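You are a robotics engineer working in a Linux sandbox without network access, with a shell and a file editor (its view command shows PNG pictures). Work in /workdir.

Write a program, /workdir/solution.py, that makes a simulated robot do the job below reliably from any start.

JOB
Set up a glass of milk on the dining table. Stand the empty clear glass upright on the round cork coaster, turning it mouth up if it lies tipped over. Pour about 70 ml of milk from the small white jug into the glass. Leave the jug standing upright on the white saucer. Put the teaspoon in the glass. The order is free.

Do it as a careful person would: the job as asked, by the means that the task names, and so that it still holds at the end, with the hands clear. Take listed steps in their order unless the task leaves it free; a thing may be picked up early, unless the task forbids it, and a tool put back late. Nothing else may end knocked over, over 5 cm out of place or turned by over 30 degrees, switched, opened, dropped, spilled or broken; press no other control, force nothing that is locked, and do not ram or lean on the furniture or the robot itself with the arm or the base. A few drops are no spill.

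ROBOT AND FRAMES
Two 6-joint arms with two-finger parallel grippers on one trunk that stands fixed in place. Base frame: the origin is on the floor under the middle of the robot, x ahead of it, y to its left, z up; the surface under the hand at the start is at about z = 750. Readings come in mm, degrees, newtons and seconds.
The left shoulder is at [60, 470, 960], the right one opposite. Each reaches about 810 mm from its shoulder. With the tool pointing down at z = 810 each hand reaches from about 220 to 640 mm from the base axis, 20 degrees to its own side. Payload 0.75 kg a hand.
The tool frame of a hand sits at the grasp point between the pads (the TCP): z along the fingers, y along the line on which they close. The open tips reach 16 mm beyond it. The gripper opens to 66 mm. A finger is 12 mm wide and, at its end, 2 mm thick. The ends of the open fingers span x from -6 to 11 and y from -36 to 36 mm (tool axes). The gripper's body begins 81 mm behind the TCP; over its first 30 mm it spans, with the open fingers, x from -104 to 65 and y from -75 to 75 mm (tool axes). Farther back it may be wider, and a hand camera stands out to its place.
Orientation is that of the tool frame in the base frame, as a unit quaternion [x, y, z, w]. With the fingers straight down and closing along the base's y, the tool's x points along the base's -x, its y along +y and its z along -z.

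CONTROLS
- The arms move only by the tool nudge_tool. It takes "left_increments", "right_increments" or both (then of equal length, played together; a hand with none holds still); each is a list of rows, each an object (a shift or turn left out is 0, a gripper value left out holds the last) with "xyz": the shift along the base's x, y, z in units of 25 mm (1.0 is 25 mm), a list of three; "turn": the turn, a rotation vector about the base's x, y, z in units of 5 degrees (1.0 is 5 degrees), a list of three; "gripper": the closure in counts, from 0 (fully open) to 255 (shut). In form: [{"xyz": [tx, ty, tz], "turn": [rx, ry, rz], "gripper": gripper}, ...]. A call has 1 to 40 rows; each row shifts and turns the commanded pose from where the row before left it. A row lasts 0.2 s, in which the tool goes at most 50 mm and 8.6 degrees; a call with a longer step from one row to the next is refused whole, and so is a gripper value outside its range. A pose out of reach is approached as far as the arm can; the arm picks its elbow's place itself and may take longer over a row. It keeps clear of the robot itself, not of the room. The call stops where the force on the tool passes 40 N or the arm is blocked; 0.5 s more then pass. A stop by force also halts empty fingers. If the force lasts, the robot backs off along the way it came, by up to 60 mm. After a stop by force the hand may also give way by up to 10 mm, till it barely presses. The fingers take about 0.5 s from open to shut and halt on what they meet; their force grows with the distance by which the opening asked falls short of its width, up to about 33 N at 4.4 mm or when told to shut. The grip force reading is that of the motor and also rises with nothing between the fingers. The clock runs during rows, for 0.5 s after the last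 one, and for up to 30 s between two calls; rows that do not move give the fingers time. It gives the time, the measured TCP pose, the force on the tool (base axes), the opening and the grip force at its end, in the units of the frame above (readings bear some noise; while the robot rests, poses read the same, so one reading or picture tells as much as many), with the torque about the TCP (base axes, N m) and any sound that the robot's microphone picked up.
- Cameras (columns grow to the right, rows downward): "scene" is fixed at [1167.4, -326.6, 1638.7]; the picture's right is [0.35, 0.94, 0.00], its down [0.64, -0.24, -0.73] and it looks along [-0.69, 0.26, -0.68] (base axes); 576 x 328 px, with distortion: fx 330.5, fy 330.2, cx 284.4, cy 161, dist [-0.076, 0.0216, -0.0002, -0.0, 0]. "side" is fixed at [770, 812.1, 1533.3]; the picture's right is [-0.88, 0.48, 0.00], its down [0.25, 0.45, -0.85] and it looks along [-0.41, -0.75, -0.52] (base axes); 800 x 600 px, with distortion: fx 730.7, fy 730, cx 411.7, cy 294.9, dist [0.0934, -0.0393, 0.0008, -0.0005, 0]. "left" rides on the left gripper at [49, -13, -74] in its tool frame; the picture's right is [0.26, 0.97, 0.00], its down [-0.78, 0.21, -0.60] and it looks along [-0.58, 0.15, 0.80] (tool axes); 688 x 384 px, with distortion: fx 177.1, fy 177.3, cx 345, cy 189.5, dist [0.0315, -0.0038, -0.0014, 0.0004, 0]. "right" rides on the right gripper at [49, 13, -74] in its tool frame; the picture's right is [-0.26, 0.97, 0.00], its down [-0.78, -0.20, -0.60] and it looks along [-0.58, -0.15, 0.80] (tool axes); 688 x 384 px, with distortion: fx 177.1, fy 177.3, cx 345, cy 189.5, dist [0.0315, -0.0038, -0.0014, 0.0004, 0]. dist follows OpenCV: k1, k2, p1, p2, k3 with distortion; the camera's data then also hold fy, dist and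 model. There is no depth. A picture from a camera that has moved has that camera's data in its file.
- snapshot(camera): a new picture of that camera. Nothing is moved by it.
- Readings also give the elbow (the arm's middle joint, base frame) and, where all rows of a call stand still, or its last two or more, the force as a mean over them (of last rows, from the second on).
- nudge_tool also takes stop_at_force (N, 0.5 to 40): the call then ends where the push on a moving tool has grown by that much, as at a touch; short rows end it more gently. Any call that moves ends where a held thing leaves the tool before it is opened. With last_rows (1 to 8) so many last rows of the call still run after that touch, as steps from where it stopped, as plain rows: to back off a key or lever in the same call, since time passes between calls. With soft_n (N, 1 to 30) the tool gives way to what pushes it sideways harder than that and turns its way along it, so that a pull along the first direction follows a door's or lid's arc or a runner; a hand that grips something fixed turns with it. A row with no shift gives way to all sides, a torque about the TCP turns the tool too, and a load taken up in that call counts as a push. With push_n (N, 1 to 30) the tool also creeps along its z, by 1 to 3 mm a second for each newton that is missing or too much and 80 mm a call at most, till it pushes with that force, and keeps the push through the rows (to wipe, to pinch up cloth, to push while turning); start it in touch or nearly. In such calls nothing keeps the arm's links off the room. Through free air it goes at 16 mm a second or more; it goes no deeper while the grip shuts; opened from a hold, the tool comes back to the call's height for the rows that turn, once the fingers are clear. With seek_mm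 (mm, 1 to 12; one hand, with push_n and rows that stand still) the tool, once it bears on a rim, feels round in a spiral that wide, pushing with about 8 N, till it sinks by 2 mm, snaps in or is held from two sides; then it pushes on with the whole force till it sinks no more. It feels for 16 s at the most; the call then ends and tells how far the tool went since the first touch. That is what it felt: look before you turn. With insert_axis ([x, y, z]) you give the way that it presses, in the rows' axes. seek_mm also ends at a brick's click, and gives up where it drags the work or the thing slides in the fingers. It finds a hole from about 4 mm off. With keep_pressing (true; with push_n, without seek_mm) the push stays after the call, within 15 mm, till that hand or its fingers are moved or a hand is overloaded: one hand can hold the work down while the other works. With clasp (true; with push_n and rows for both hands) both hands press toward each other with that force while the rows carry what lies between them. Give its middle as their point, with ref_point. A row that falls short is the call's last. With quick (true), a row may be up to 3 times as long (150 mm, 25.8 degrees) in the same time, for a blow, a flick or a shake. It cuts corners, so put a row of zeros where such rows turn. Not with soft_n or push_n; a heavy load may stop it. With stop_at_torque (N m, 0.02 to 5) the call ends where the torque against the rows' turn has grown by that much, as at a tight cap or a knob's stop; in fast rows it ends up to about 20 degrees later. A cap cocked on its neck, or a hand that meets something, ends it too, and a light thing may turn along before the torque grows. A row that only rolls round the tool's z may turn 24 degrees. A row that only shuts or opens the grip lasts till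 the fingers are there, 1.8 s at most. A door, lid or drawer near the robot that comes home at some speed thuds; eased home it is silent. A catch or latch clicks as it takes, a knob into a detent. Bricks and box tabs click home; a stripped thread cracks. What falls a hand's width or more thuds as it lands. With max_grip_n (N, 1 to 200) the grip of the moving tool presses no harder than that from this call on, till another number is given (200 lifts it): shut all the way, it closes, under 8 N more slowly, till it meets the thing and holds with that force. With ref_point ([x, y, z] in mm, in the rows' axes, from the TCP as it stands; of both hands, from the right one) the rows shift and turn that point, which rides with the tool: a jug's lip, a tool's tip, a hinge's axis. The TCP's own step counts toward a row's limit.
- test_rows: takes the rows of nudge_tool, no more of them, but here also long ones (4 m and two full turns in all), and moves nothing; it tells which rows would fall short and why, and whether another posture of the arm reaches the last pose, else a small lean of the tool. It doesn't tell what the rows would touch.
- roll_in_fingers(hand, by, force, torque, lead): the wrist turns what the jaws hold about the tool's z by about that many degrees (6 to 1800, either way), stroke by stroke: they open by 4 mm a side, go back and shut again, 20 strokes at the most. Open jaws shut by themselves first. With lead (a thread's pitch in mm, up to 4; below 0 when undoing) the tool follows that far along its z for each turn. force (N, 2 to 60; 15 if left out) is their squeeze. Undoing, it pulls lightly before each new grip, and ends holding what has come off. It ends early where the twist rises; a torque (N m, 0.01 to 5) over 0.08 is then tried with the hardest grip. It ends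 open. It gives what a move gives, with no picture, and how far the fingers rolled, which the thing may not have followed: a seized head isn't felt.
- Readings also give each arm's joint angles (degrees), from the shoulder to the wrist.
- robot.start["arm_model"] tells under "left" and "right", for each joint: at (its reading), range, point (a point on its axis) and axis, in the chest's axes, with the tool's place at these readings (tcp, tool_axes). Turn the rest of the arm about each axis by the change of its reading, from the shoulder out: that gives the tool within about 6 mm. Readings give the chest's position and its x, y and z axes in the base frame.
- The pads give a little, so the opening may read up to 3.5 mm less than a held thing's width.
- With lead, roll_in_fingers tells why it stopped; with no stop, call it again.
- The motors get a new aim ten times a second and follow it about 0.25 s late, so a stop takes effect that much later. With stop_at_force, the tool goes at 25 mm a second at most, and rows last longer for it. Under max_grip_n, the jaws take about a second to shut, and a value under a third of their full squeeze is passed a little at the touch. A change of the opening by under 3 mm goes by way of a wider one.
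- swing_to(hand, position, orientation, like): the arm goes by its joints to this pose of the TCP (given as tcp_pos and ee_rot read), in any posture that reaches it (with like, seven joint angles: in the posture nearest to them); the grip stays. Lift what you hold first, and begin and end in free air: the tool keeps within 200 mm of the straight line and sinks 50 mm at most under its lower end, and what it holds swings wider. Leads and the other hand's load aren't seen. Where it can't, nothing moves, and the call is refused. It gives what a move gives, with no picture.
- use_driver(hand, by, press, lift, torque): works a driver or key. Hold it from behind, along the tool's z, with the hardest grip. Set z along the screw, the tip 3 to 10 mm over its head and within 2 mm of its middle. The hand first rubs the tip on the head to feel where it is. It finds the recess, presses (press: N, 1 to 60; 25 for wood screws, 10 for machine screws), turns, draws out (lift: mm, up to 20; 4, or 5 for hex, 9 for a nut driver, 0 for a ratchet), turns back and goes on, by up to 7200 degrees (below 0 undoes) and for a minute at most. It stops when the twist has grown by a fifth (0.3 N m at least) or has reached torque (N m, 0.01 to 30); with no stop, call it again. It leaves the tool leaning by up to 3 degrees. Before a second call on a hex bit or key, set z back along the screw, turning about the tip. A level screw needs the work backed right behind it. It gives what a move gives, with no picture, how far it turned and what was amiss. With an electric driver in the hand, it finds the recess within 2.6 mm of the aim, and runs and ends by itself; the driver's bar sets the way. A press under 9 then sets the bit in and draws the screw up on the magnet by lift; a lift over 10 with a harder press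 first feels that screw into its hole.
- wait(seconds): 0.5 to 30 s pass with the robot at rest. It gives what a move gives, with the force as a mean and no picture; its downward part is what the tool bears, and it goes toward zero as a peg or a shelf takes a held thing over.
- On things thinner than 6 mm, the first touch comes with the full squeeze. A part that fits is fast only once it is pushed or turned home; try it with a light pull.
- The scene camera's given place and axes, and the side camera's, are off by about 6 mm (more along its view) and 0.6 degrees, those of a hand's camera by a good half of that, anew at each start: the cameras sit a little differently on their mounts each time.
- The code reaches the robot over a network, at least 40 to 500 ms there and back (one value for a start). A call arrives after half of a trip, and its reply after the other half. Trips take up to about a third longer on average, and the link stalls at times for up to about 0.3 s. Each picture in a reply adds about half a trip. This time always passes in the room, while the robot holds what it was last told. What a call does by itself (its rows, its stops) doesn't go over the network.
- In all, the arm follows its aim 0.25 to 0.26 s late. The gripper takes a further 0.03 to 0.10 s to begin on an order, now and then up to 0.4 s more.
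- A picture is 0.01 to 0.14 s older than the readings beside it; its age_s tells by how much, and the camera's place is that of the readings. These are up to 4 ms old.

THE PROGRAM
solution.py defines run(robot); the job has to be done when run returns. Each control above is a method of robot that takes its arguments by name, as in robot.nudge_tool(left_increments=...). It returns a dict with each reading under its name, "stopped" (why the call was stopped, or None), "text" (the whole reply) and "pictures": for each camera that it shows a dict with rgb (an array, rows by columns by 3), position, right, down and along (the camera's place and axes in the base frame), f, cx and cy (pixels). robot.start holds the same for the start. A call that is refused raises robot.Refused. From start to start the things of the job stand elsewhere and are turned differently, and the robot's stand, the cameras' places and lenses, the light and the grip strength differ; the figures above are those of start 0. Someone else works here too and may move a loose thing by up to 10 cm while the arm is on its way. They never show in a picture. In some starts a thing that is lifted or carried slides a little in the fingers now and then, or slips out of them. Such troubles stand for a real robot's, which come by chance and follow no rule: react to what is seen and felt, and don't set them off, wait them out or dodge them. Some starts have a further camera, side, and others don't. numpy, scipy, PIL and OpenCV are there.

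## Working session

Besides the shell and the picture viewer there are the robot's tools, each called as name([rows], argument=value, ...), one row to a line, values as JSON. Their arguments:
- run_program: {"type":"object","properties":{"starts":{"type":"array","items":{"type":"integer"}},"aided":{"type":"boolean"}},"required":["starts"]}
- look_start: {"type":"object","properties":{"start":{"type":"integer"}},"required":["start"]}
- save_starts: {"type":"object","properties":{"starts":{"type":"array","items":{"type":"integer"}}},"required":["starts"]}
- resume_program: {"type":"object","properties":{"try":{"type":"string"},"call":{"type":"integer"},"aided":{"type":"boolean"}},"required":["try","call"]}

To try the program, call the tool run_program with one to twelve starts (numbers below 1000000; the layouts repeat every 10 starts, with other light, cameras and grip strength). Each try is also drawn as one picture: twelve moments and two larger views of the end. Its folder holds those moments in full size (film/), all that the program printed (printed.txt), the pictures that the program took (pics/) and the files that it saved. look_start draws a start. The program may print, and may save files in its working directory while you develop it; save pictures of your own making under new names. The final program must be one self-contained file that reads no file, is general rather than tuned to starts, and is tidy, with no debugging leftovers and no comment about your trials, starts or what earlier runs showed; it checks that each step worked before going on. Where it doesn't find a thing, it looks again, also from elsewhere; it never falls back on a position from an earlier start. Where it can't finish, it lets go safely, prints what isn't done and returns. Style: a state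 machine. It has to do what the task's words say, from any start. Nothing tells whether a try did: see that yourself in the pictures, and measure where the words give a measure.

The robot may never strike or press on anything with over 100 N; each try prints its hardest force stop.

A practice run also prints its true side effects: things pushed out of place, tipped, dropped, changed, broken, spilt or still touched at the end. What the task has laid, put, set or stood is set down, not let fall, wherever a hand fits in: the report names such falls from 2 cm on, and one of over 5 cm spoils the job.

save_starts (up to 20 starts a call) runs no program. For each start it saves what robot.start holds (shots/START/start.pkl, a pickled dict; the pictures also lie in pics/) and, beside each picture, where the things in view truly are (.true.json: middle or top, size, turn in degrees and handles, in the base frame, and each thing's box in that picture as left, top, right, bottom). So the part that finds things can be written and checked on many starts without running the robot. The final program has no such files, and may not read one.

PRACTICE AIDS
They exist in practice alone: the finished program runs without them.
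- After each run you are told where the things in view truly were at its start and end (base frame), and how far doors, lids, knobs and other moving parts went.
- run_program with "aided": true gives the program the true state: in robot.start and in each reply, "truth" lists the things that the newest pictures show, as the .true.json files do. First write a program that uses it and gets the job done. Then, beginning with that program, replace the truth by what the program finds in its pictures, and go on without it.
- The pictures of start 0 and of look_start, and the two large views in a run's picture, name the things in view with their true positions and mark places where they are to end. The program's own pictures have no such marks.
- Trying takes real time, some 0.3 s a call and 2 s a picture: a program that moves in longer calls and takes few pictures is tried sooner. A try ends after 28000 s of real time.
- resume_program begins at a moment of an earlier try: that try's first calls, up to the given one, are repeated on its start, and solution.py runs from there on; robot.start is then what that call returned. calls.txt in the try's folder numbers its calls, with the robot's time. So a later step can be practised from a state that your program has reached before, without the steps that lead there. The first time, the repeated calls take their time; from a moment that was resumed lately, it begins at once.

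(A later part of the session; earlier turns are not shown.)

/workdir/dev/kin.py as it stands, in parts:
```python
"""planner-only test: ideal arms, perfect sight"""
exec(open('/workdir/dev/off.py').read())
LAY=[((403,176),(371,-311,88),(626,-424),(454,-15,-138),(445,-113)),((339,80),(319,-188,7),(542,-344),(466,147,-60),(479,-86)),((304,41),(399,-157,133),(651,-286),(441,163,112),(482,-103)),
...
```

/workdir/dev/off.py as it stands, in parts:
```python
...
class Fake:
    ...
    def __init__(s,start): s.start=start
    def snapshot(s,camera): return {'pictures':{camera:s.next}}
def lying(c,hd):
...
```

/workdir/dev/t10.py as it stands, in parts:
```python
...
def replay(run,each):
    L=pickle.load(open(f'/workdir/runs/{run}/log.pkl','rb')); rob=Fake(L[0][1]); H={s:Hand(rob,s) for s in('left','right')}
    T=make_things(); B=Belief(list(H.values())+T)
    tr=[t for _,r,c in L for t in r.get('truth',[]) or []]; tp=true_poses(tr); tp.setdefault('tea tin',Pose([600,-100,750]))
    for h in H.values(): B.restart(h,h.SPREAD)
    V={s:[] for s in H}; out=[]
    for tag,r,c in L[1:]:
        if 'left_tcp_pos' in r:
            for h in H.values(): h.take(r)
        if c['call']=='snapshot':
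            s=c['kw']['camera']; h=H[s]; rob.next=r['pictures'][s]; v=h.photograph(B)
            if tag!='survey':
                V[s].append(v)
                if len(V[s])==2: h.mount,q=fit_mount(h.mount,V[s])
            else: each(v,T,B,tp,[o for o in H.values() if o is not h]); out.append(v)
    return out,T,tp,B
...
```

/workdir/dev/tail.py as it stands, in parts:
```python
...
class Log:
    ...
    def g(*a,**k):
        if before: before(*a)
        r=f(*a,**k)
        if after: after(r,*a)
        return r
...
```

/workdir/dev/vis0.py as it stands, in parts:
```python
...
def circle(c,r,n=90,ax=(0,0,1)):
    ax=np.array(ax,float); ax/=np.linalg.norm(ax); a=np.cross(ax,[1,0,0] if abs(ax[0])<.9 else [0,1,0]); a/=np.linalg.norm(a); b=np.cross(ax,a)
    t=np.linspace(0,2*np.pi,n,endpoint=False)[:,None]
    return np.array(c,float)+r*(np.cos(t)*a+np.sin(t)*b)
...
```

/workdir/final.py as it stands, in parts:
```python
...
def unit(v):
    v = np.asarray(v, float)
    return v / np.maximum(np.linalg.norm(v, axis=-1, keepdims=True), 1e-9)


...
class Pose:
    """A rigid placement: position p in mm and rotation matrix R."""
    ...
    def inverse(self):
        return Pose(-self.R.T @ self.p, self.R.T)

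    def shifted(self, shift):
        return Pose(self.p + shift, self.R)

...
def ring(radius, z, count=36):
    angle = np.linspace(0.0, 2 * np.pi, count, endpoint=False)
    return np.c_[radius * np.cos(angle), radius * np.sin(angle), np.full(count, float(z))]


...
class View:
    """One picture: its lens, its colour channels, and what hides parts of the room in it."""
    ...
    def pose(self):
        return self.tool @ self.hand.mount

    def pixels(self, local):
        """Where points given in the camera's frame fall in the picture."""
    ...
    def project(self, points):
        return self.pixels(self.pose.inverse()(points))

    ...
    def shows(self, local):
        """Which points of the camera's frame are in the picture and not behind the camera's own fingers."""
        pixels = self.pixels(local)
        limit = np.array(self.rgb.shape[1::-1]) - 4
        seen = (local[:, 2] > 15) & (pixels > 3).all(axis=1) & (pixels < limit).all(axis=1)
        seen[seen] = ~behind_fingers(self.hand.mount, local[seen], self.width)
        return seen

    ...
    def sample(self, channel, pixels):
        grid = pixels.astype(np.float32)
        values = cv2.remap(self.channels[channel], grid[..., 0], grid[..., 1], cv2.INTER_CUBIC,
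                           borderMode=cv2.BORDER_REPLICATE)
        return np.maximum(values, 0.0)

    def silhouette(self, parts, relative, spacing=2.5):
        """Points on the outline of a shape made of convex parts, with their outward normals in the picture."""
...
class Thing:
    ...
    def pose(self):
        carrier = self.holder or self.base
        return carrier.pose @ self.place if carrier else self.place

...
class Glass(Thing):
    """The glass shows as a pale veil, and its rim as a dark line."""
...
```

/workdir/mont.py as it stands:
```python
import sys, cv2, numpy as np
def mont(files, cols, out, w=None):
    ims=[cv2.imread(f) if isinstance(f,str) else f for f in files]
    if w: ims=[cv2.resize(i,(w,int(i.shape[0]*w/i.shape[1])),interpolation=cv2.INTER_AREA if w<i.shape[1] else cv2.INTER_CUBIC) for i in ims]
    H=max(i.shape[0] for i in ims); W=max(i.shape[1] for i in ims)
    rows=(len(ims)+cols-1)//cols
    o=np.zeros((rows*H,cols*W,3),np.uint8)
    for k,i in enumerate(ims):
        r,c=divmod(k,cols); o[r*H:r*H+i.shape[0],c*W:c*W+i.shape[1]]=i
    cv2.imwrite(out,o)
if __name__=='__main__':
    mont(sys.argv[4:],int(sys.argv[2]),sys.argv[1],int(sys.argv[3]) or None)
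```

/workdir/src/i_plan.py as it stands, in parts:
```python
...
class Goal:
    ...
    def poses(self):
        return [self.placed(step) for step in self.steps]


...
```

View /workdir/viz/a.png

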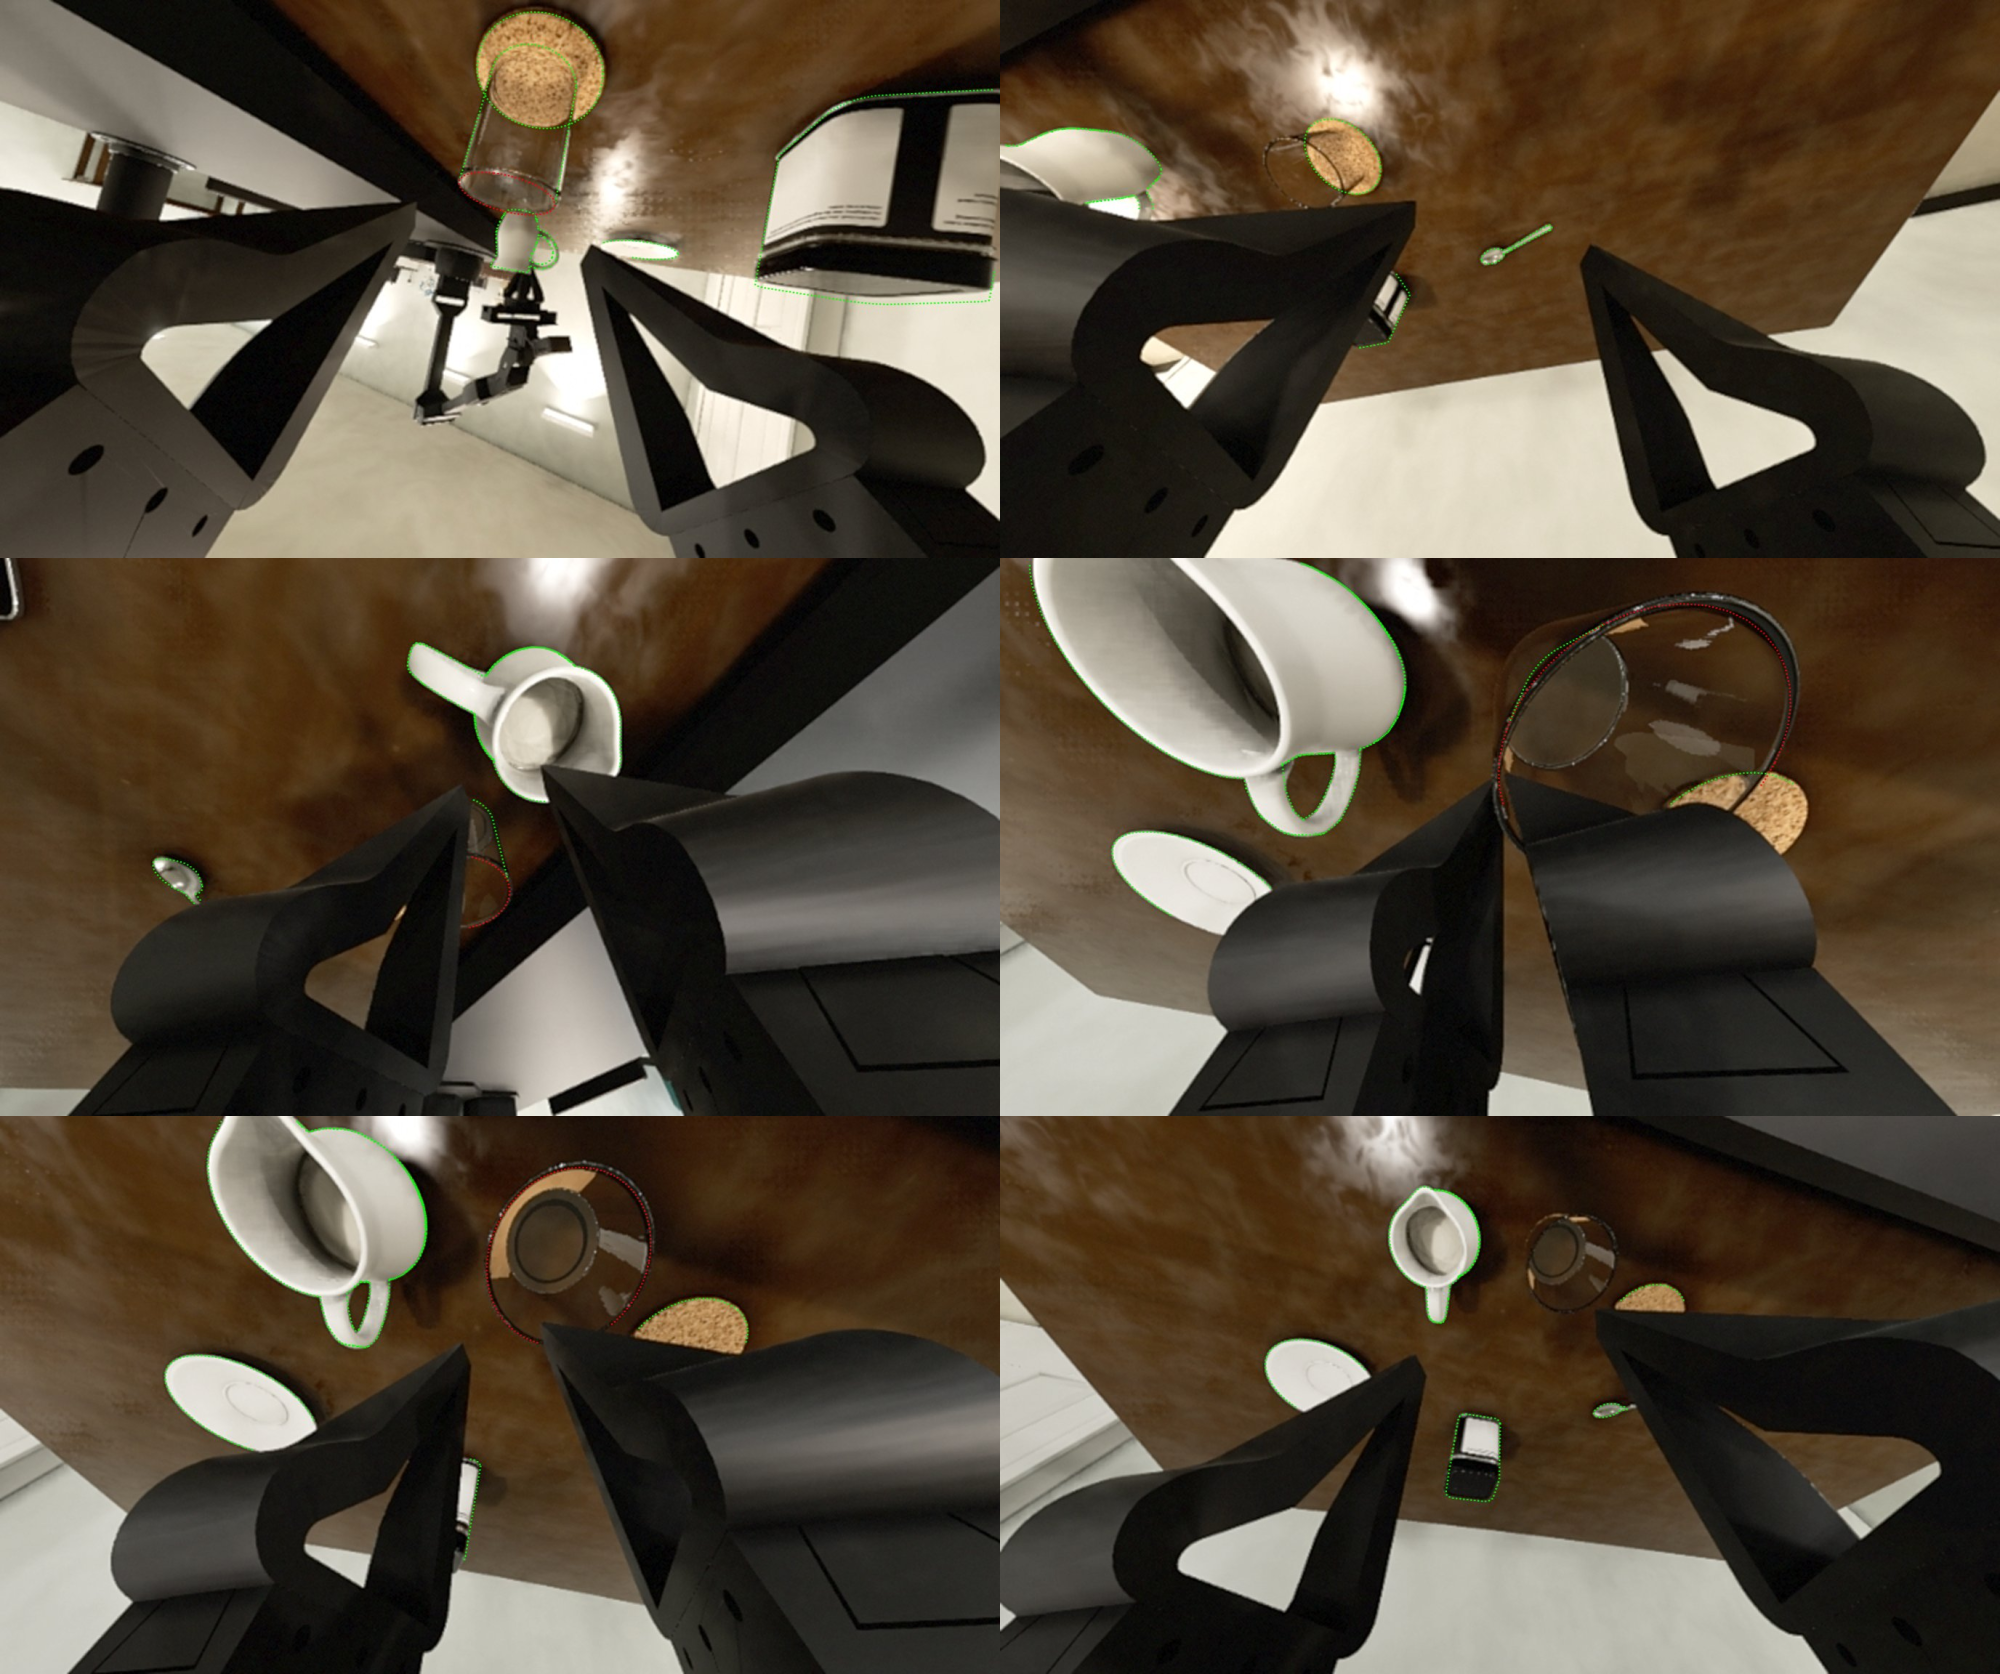

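```bash
cd /workdir; cat > dev/rl.py <<'EOF'
"""load looks of a run as views"""
exec(open('/workdir/dev/off.py').read())
from PIL import Image
class H: pass
def load(run):
    log,looks=pickle.load(open(f'/workdir/runs/{run}/log.pkl','rb')); out=[]
    for l in looks:
        h=H(); h.pose=Pose(*l['tool']); h.mount=Pose(*l['mount']); h.width=l['width']; h.side=l['side']
        p=dict(log[l['n']][0]['pictures'][h.side]); p['rgb']=np.asarray(Image.open(f'/workdir/runs/{run}/pics/{l["n"]:03d}_{h.side}.png').convert('RGB'))
        v=View(p,h); v.n=l['n']; v.poses={k:Pose(*x) for k,x in l['poses'].items()}; v.state=l['state']; v.truth=log[l['n']][0].get('truth') or []; v.run=run; out.append(v)
    return out
def crop(v,pts,size=400,gamma=.6,marks=(),margin=1.25):
    px=v.project(pts); c=(px.min(0)+px.max(0))/2; r=max((px.max(0)-px.min(0)).max()*margin/2,14); k=size/2/r
    M=np.array([[k,0,size/2-k*c[0]],[0,k,size/2-k*c[1]]]); im=cv2.warpAffine((255*(v.rgb/255.)**gamma).astype(np.uint8)[...,::-1].copy(),M,(size,size),flags=cv2.INTER_CUBIC)
    for X,col in marks:
        for u in v.project(X)@M[:,:2].T+M[:,2]: cv2.circle(im,tuple((u*16).astype(int)),14,col,-1,cv2.LINE_AA,4)
    cv2.putText(im,'%s:%d'%(v.run.split('start')[1],v.n),(3,14),0,.5,(0,255,255),1); return im
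def sheet(ims,cols,f='/workdir/viz/a.png'):
    ims=list(ims)
    while len(ims)%cols: ims.append(ims[0]*0)
    cv2.imwrite(f,np.vstack([np.hstack(ims[k:k+cols]) for k in range(0,len(ims),cols)]))
EOF
cat > /tmp/d.py <<'EOF'
exec(open('/workdir/dev/rl.py').read())
ims=[]; g=Glass()
for run,ns in (('011_start9',(44,57,63,73,86,89,115,120,134,152)),('011_start1',(46,66,70,80,91,94,107,109,119,133))):
    V=load(run)
    for v in V:
        P=v.poses.get('glass',None) or P0 if 'glass' in v.poses or v.n>60 else None
        P0=P
        if v.n in ns: ims.append(crop(v,P(g.corners)))
sheet(ims,5)
EOF
python /tmp/d.py
```

```text
Traceback (most recent call last):
  File "/tmp/d.py", line 4, in <module>
    V=load(run)
  File "<string>", line 9, in load
FileNotFoundError: [Errno 2] No such file or directory: '/workdir/runs/011_start9/pics/014_right.png'
```

View /workdir/viz/a.png

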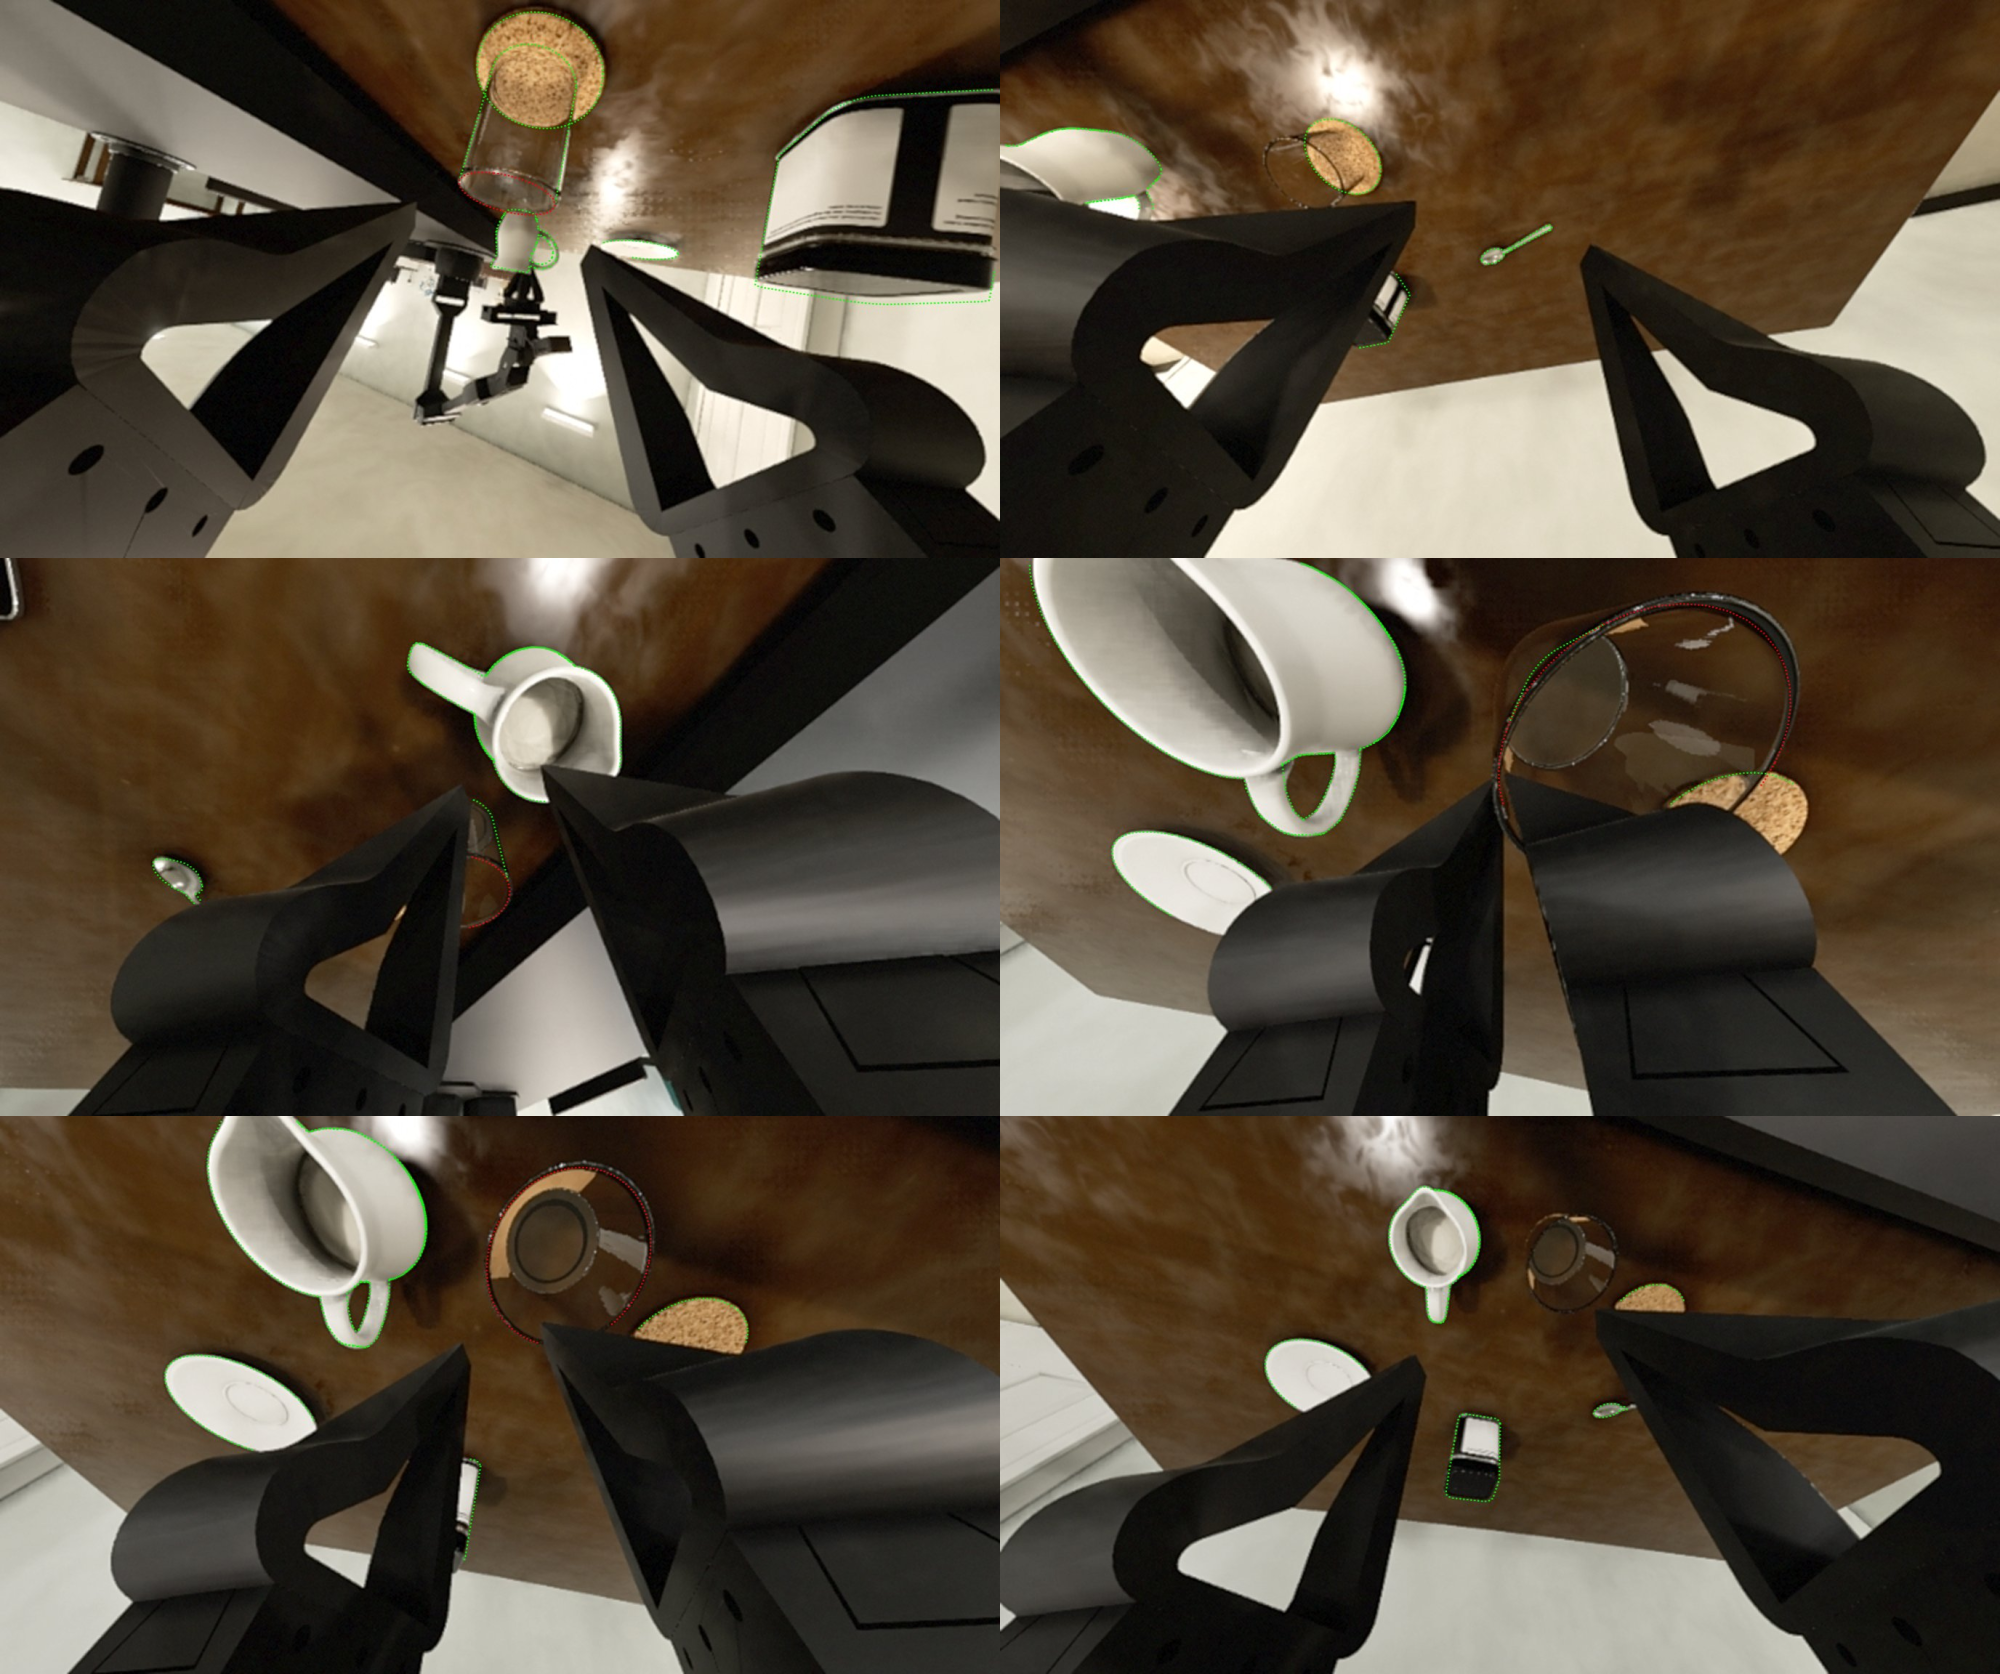

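```bash
cd /workdir; ls runs/011_start9/pics | grep png | tr '\n' ' ' | cut -c1-400; python - <<'EOF'
f='dev/rl.py'; s=open(f).read()
s=s.replace("out=[]\n","out=[]\n    files=dict(zip([k for k,(r,c) in enumerate(log) if c and c['call']=='snapshot'],sorted((f for f in glob.glob(f'/workdir/runs/{run}/pics/*.png') if '/000_' not in f),key=lambda f:int(f.split('/')[-1].split('_')[0]))))\n",1)
s=s.replace("""Image.open(f'/workdir/runs/{run}/pics/{l["n"]:03d}_{h.side}.png')""","Image.open(files[l['n']])")
open(f,'w').write(s)
EOF
python /tmp/d.py && echo ok
```

```text
000_left.png 000_right.png 000_scene.png 000_side.png 002_right.png 005_right.png 008_left.png 011_left.png 017_right.png 020_right.png 022_right.png 025_right.png 027_right.png 032_left.png 035_left.png 037_left.png 040_left.png 042_left.png 047_right.png 051_right.png 055_right.png 060_right.png 063_right.png 070_right.png 073_right.png 075_right.png 078_right.png 081_right.png 089_right.png 104
ok
```

View /workdir/viz/a.png

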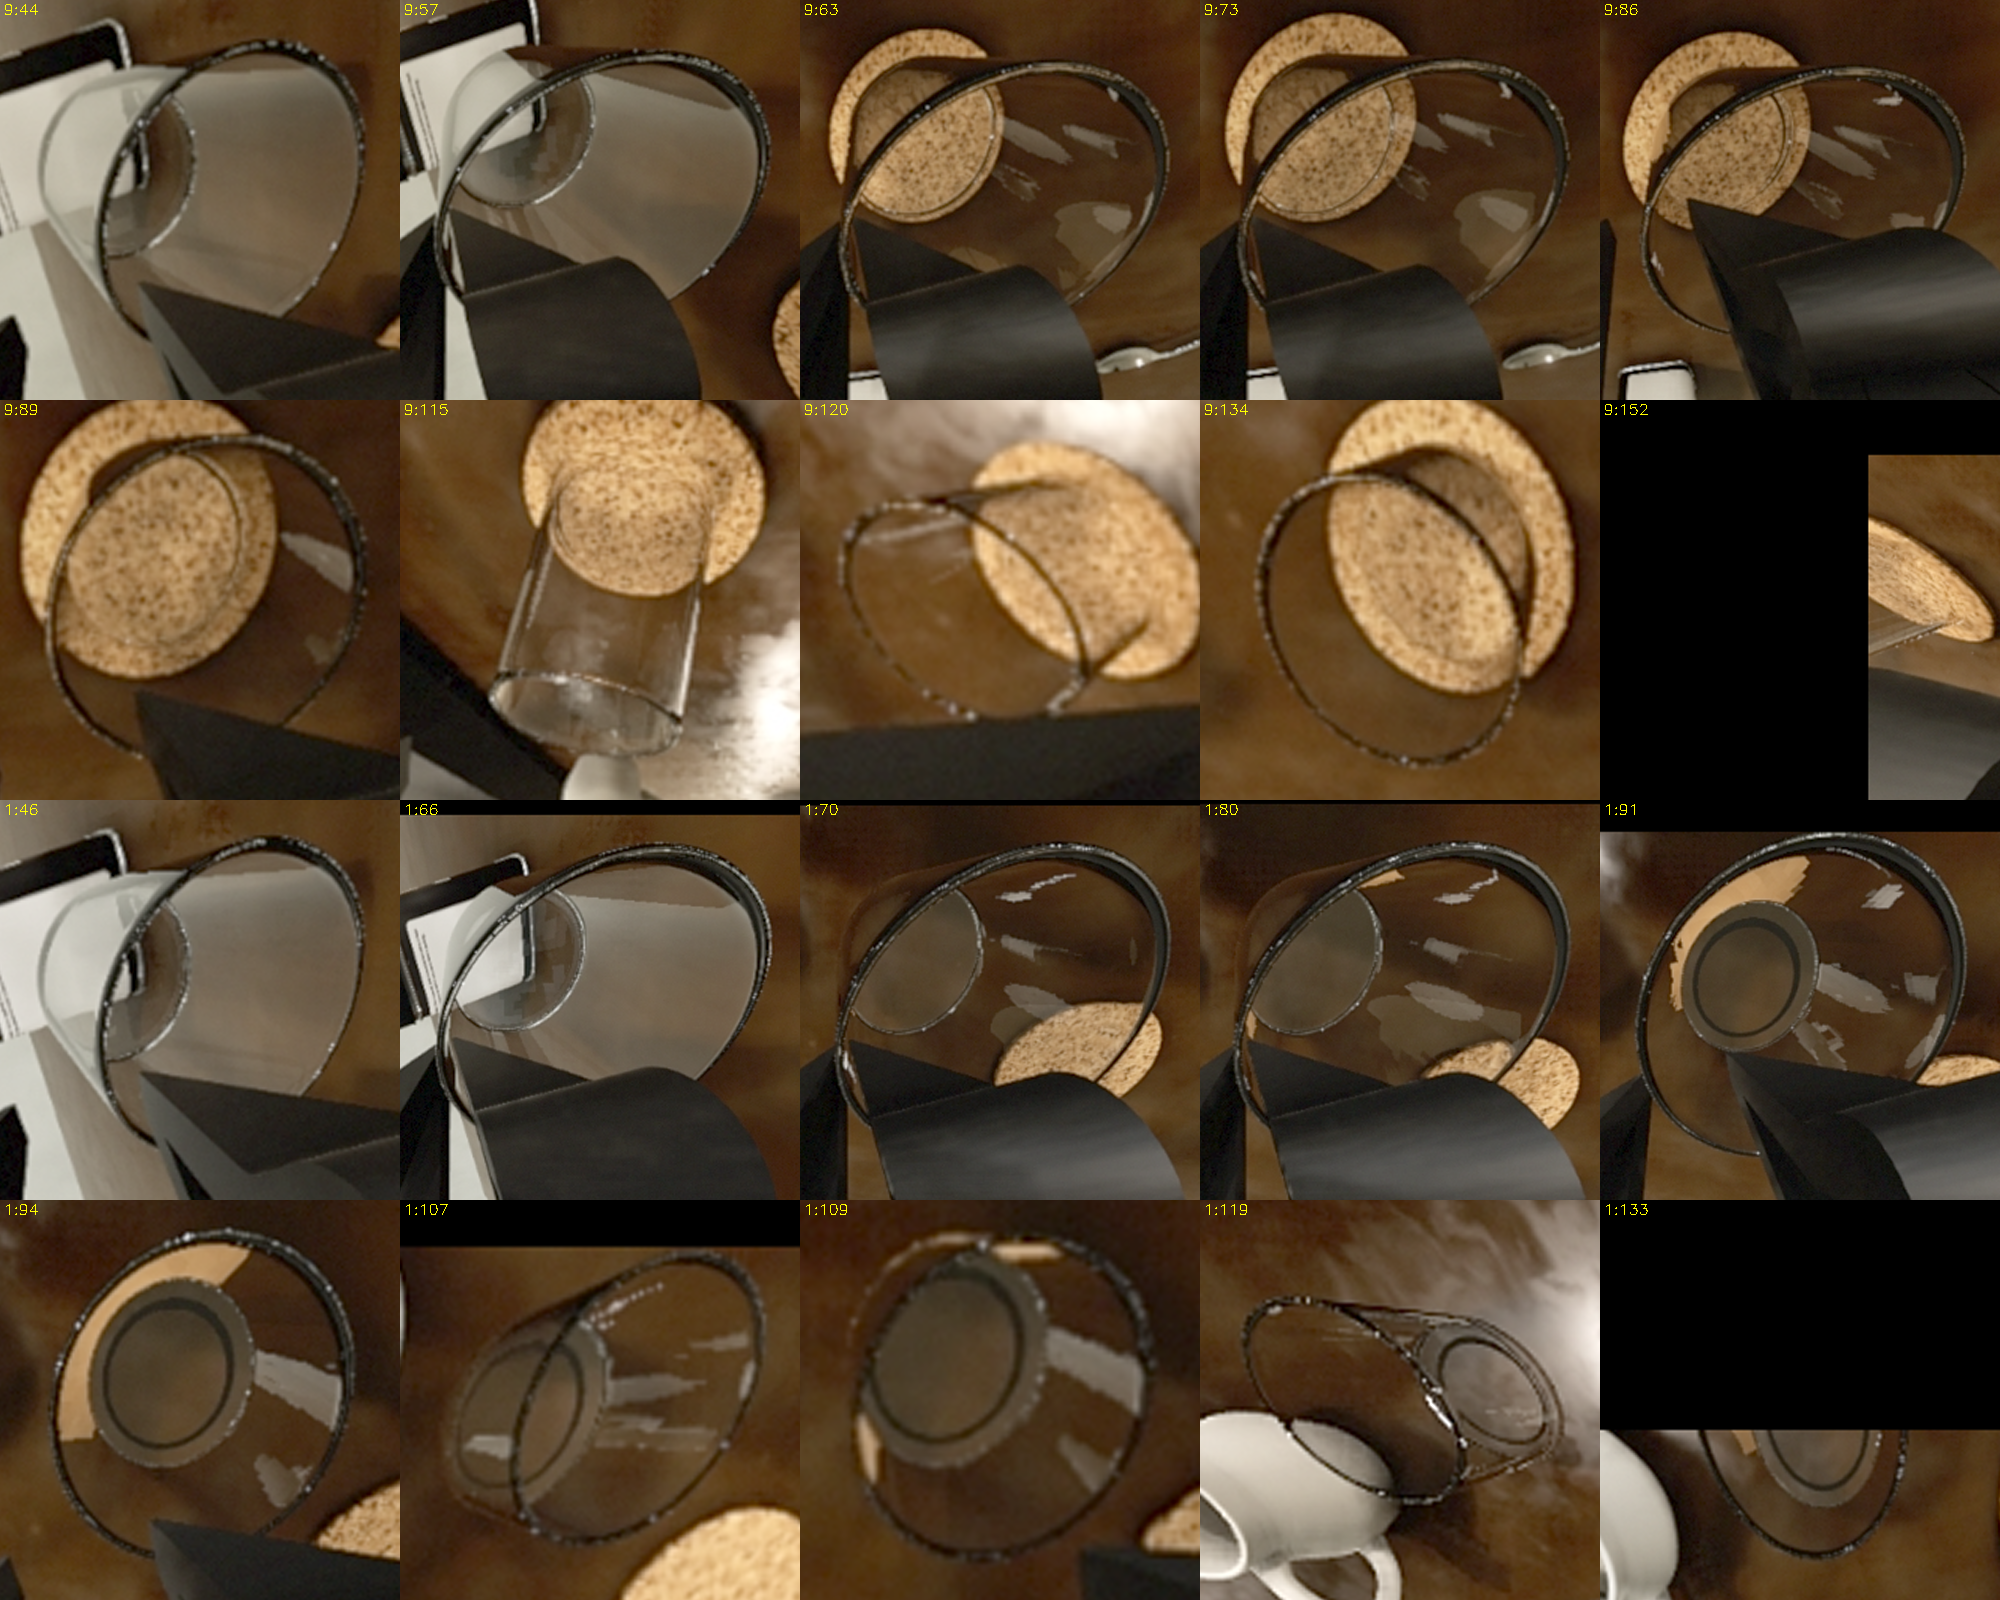

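```bash
cd /workdir; cat > dev/t14.py <<'EOF'
exec(open('/workdir/dev/rl.py').read())
g=Glass(); V=[]
for run,n0 in (('011_start9',86),('011_start1',91)):
    for v in load(run):
        if v.n==n0+3: P=v.poses['glass']; C=v.poses['coaster']
        if v.n>=n0+3:
            v.P=P.shifted(v.poses['coaster'].p-C.p); V.append(v)
L=pickle.load(open('/workdir/runs/009_start6/log.pkl','rb'))
for n,(tag,r,c) in enumerate(L):
    if c and c['call']=='snapshot' and 69<n<135:
        s=c['kw']['camera']; h=H(); h.pose=Pose(*c['tool']); h.mount=Pose(*c['mount']); h.width=r.get(s+'_gripper_width',30)
        v=View(r['pictures'][s],h); v.P=Pose(*c['poses']['glass']); v.n=n; v.run='009_start6'; V.append(v)
def resp(v,P,r,z,sel=None):
    rel=v.pose.inverse()@P; X,N=v.silhouette([ring(r,z,64)],rel,1.); ok=v.shows(rel(X))
    if ok.sum()<25: return None
    X,N=X[ok],N[ok]; px=v.pixels(rel(X)); w=np.log(v.sample('warm',px[:,None]+np.array([-2,0,2])[:,None]*N[:,None])+10)
    far=((P(X)-P([0,0,z]))@unit(P([0,0,z])-v.pose.p))>0
    return np.clip(np.minimum(w[:,0],w[:,2])-w[:,1],-.3,.3),np.clip(w[:,2]-w[:,0],-.5,.5),far
use=[]
for v in V:
    d=np.linalg.norm(v.pose.p-v.P([0,0,92]))
    if d>330 or resp(v,v.P,38,91) is None or len(resp(v,v.P,38,91)[0])<0.5*2*np.pi*38*177/d*.8: continue
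    best=max(((resp(v,v.P.shifted([dx,dy,0]),37.8,91) or [np.zeros(1)])[0].mean(),dx,dy) for dx in np.arange(-4,4.1,.5) for dy in np.arange(-4,4.1,.5))
    v.P=v.P.shifted([best[1],best[2],0]); use.append(v); print(v.run,v.n,'%.0f'%d,np.round(best,2))
for name,Z,Rr in (('rim',np.arange(87,96,1),np.arange(35,40.1,.5)),('floor',np.arange(0,20,1.5),np.arange(24,36,1.))):
    for k,kind in enumerate(('line','step')):
        if name=='rim' and k: continue
        print(name,kind,'\n   ',Rr)
        for z in Z:
            print('%4.1f'%z,np.round([100*np.mean([a[k].mean() for a in (resp(v,v.P,r,z) for v in use) if a]) for r in Rr]).astype(int))
pickle.dump([(v.run,v.n) for v in use],open('/tmp/use.pkl','wb'))
sheet([crop(v,v.P(g.corners),marks=[(v.P(ring(37.8,91,40)),(0,0,255)),(v.P(ring(31.5,8,30)),(0,255,0))]) for v in use[:15]],5)
EOF
python dev/t14.py
```

```text
011_start9 89 147 [0.1 0.5 1.5]
011_start9 108 318 [0.13 0.   4.  ]
011_start9 115 216 [-0.05 -2.5   3.  ]
011_start9 116 215 [-0.03 -3.    3.5 ]
011_start9 134 232 [ 0.08  1.   -1.  ]
011_start1 94 144 [ 0.07 -1.   -1.  ]
011_start1 109 264 [ 0.06 -0.5  -0.5 ]
011_start1 121 326 [ 0.16 -1.5   3.5 ]
011_start1 133 220 [ 0.25 -0.5   0.  ]
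011_start1 139 313 [ 0.03  2.   -1.  ]
011_start1 145 249 [0.17 1.   2.5 ]
009_start6 70 93 [-0.02 -1.5  -1.5 ]
009_start6 72 128 [ 0.02 -2.   -1.5 ]
009_start6 75 205 [ 0.06 -2.5  -1.5 ]
009_start6 78 211 [ 0.02  4.   -0.5 ]
009_start6 106 252 [ 0.06 -2.5  -0.5 ]
009_start6 109 145 [ 0.08 -1.5   3.5 ]
009_start6 113 213 [-0.01  4.   -1.  ]
009_start6 116 109 [0.2 1.  2. ]
009_start6 117 214 [-0.02 -0.5  -3.  ]
009_start6 120 214 [ 0.01  4.   -1.  ]
009_start6 121 107 [0.18 1.   2.  ]
009_start6 124 213 [-0.01  4.   -1.5 ]
009_start6 125 104 [0.16 1.   2.  ]
009_start6 128 213 [-0.01  4.   -1.5 ]
009_start6 129 100 [0.18 1.   2.  ]
009_start6 134 213 [-0.02  4.   -1.5 ]
rim line 
    [35.  35.5 36.  36.5 37.  37.5 38.  38.5 39.  39.5 40. ]
87.0 [ -8  -9 -10 -10 -10  -9  -8  -7  -9 -11 -12]
88.0 [ -9 -10 -11 -11 -11 -10  -9 -11 -12 -11  -9]
89.0 [-10 -10 -11 -11 -10 -10 -11 -12  -9  -7 -11]
90.0 [-13 -13 -12 -12 -11  -7  -3  -1  -7 -14 -14]
91.0 [-14 -16 -17 -15  -7   4   6  -2  -8 -10 -10]
92.0 [-14 -15 -14  -9  -4  -2  -3  -6  -6  -7  -7]
93.0 [-11 -10  -9  -9  -8  -6  -5  -7  -9  -9  -9]
94.0 [ -8  -9 -10  -9  -7  -5  -7  -9  -9 -10 -10]
95.0 [-10 -10  -9  -7  -6  -7  -9 -10 -10  -9  -9]
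floor line 
    [24. 25. 26. 27. 28. 29. 30. 31. 32. 33. 34. 35.]
 0.0 [ -8  -7  -5  -5  -8 -10  -9  -8  -8 -11 -13 -10]
 1.5 [ -8  -6  -4  -5  -9 -10 -10  -8  -9 -12 -12  -8]
 3.0 [ -8  -5  -3  -4  -9 -11 -10  -9  -9 -10  -9  -9]
 4.5 [ -8  -4  -2  -5 -10 -11 -10  -9  -8  -8 -11 -11]
 6.0 [ -7  -3  -3  -7 -10 -10  -9  -7  -8 -11 -11 -10]
 7.5 [ -6  -3  -4  -8 -11  -9  -8  -8 -10 -12 -12  -9]
 9.0 [ -6  -2  -5  -9 -12 -10  -7  -8 -12 -13 -12 -11]
10.5 [ -5  -2  -6 -10 -12 -10  -9 -10 -11 -13 -12 -11]
12.0 [ -5  -4  -7 -11 -13 -11 -10 -10 -11 -11 -11 -11]
13.5 [ -5  -6 -10 -13 -14 -12 -10 -10 -10  -9  -9 -10]
15.0 [ -6  -8 -12 -14 -13 -11  -9  -8  -9  -9  -9 -10]
16.5 [ -8  -9 -12 -12 -11 -10  -7  -8  -8  -8  -9 -10]
18.0 [ -9 -10 -10 -10 -10  -9  -8  -7  -8  -8  -9 -10]
19.5 [ -8  -8  -9 -10 -10  -9  -8  -7  -7  -8  -9 -10]
floor step 
    [24. 25. 26. 27. 28. 29. 30. 31. 32. 33. 34. 35.]
 0.0 [-9 -7 -4 -1  3  4  6  6  6  4  3  1]
 1.5 [-10  -9  -4   0   4   5   5   5   4   3   4   3]
 3.0 [-11  -9  -3   1   4   5   3   3   3   4   5   3]
 4.5 [-11  -8  -2   1   3   3   2   2   4   4   4   5]
 6.0 [-9 -6 -1  2  2  2  1  3  3  4  5  5]
 7.5 [-9 -5  0  2  1  1  1  2  3  3  3  2]
 9.0 [-7 -3  1  3  2 -1 -1  0  0  0  0 -1]
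10.5 [-6 -2  3  4  1 -3 -5 -4 -3 -1 -2 -3]
12.0 [-5  0  3  3 -2 -7 -8 -7 -4 -3 -3 -3]
13.5 [ -3  -1   2  -1  -5  -9 -10  -9  -6  -3  -1   1]
15.0 [ -5  -2  -1  -4  -7 -11 -11 -10  -5   0   2   3]
16.5 [ -6  -4  -3  -6  -9 -11 -10  -8  -3   2   4   4]
18.0 [-7 -5 -5 -7 -9 -9 -8 -6 -1  3  4  4]
19.5 [-7 -5 -5 -5 -7 -8 -7 -4  0  2  4  4]
```

```bash
cd /workdir; cat > dev/t15.py <<'EOF'
exec(open('/workdir/dev/t14.py').read().split('def resp')[0])
want=[('011_start9',89),('011_start9',115),('011_start9',134),('011_start1',94),('011_start1',109),('011_start1',119),('009_start6',72),('009_start6',113)]
rows=[[],[],[],[]]
for v in V:
    if (v.run,v.n) not in want: continue
    rgb=v.rgb.copy(); f=rgb.astype(np.float32); lum=np.log(f.mean(axis=2)+12)
    hp=lum-cv2.GaussianBlur(lum,(0,0),1.6)
    med=lum-cv2.medianBlur(lum,5)
    maps=[None,128+600*(lum-cv2.GaussianBlur(lum,(0,0),3)),900*cv2.GaussianBlur(np.abs(hp),(0,0),.8),2.5*v.channels['plain']]
    for k,m in enumerate(maps):
        v.rgb=rgb if m is None else np.repeat(np.clip(m,0,255).astype(np.uint8)[...,None],3,2)
        rows[k].append(crop(v,v.P(g.corners),250,.6 if m is None else 1))
sheet(sum(rows,[]),8)
EOF
python dev/t15.py
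```

```text
(no output)
```

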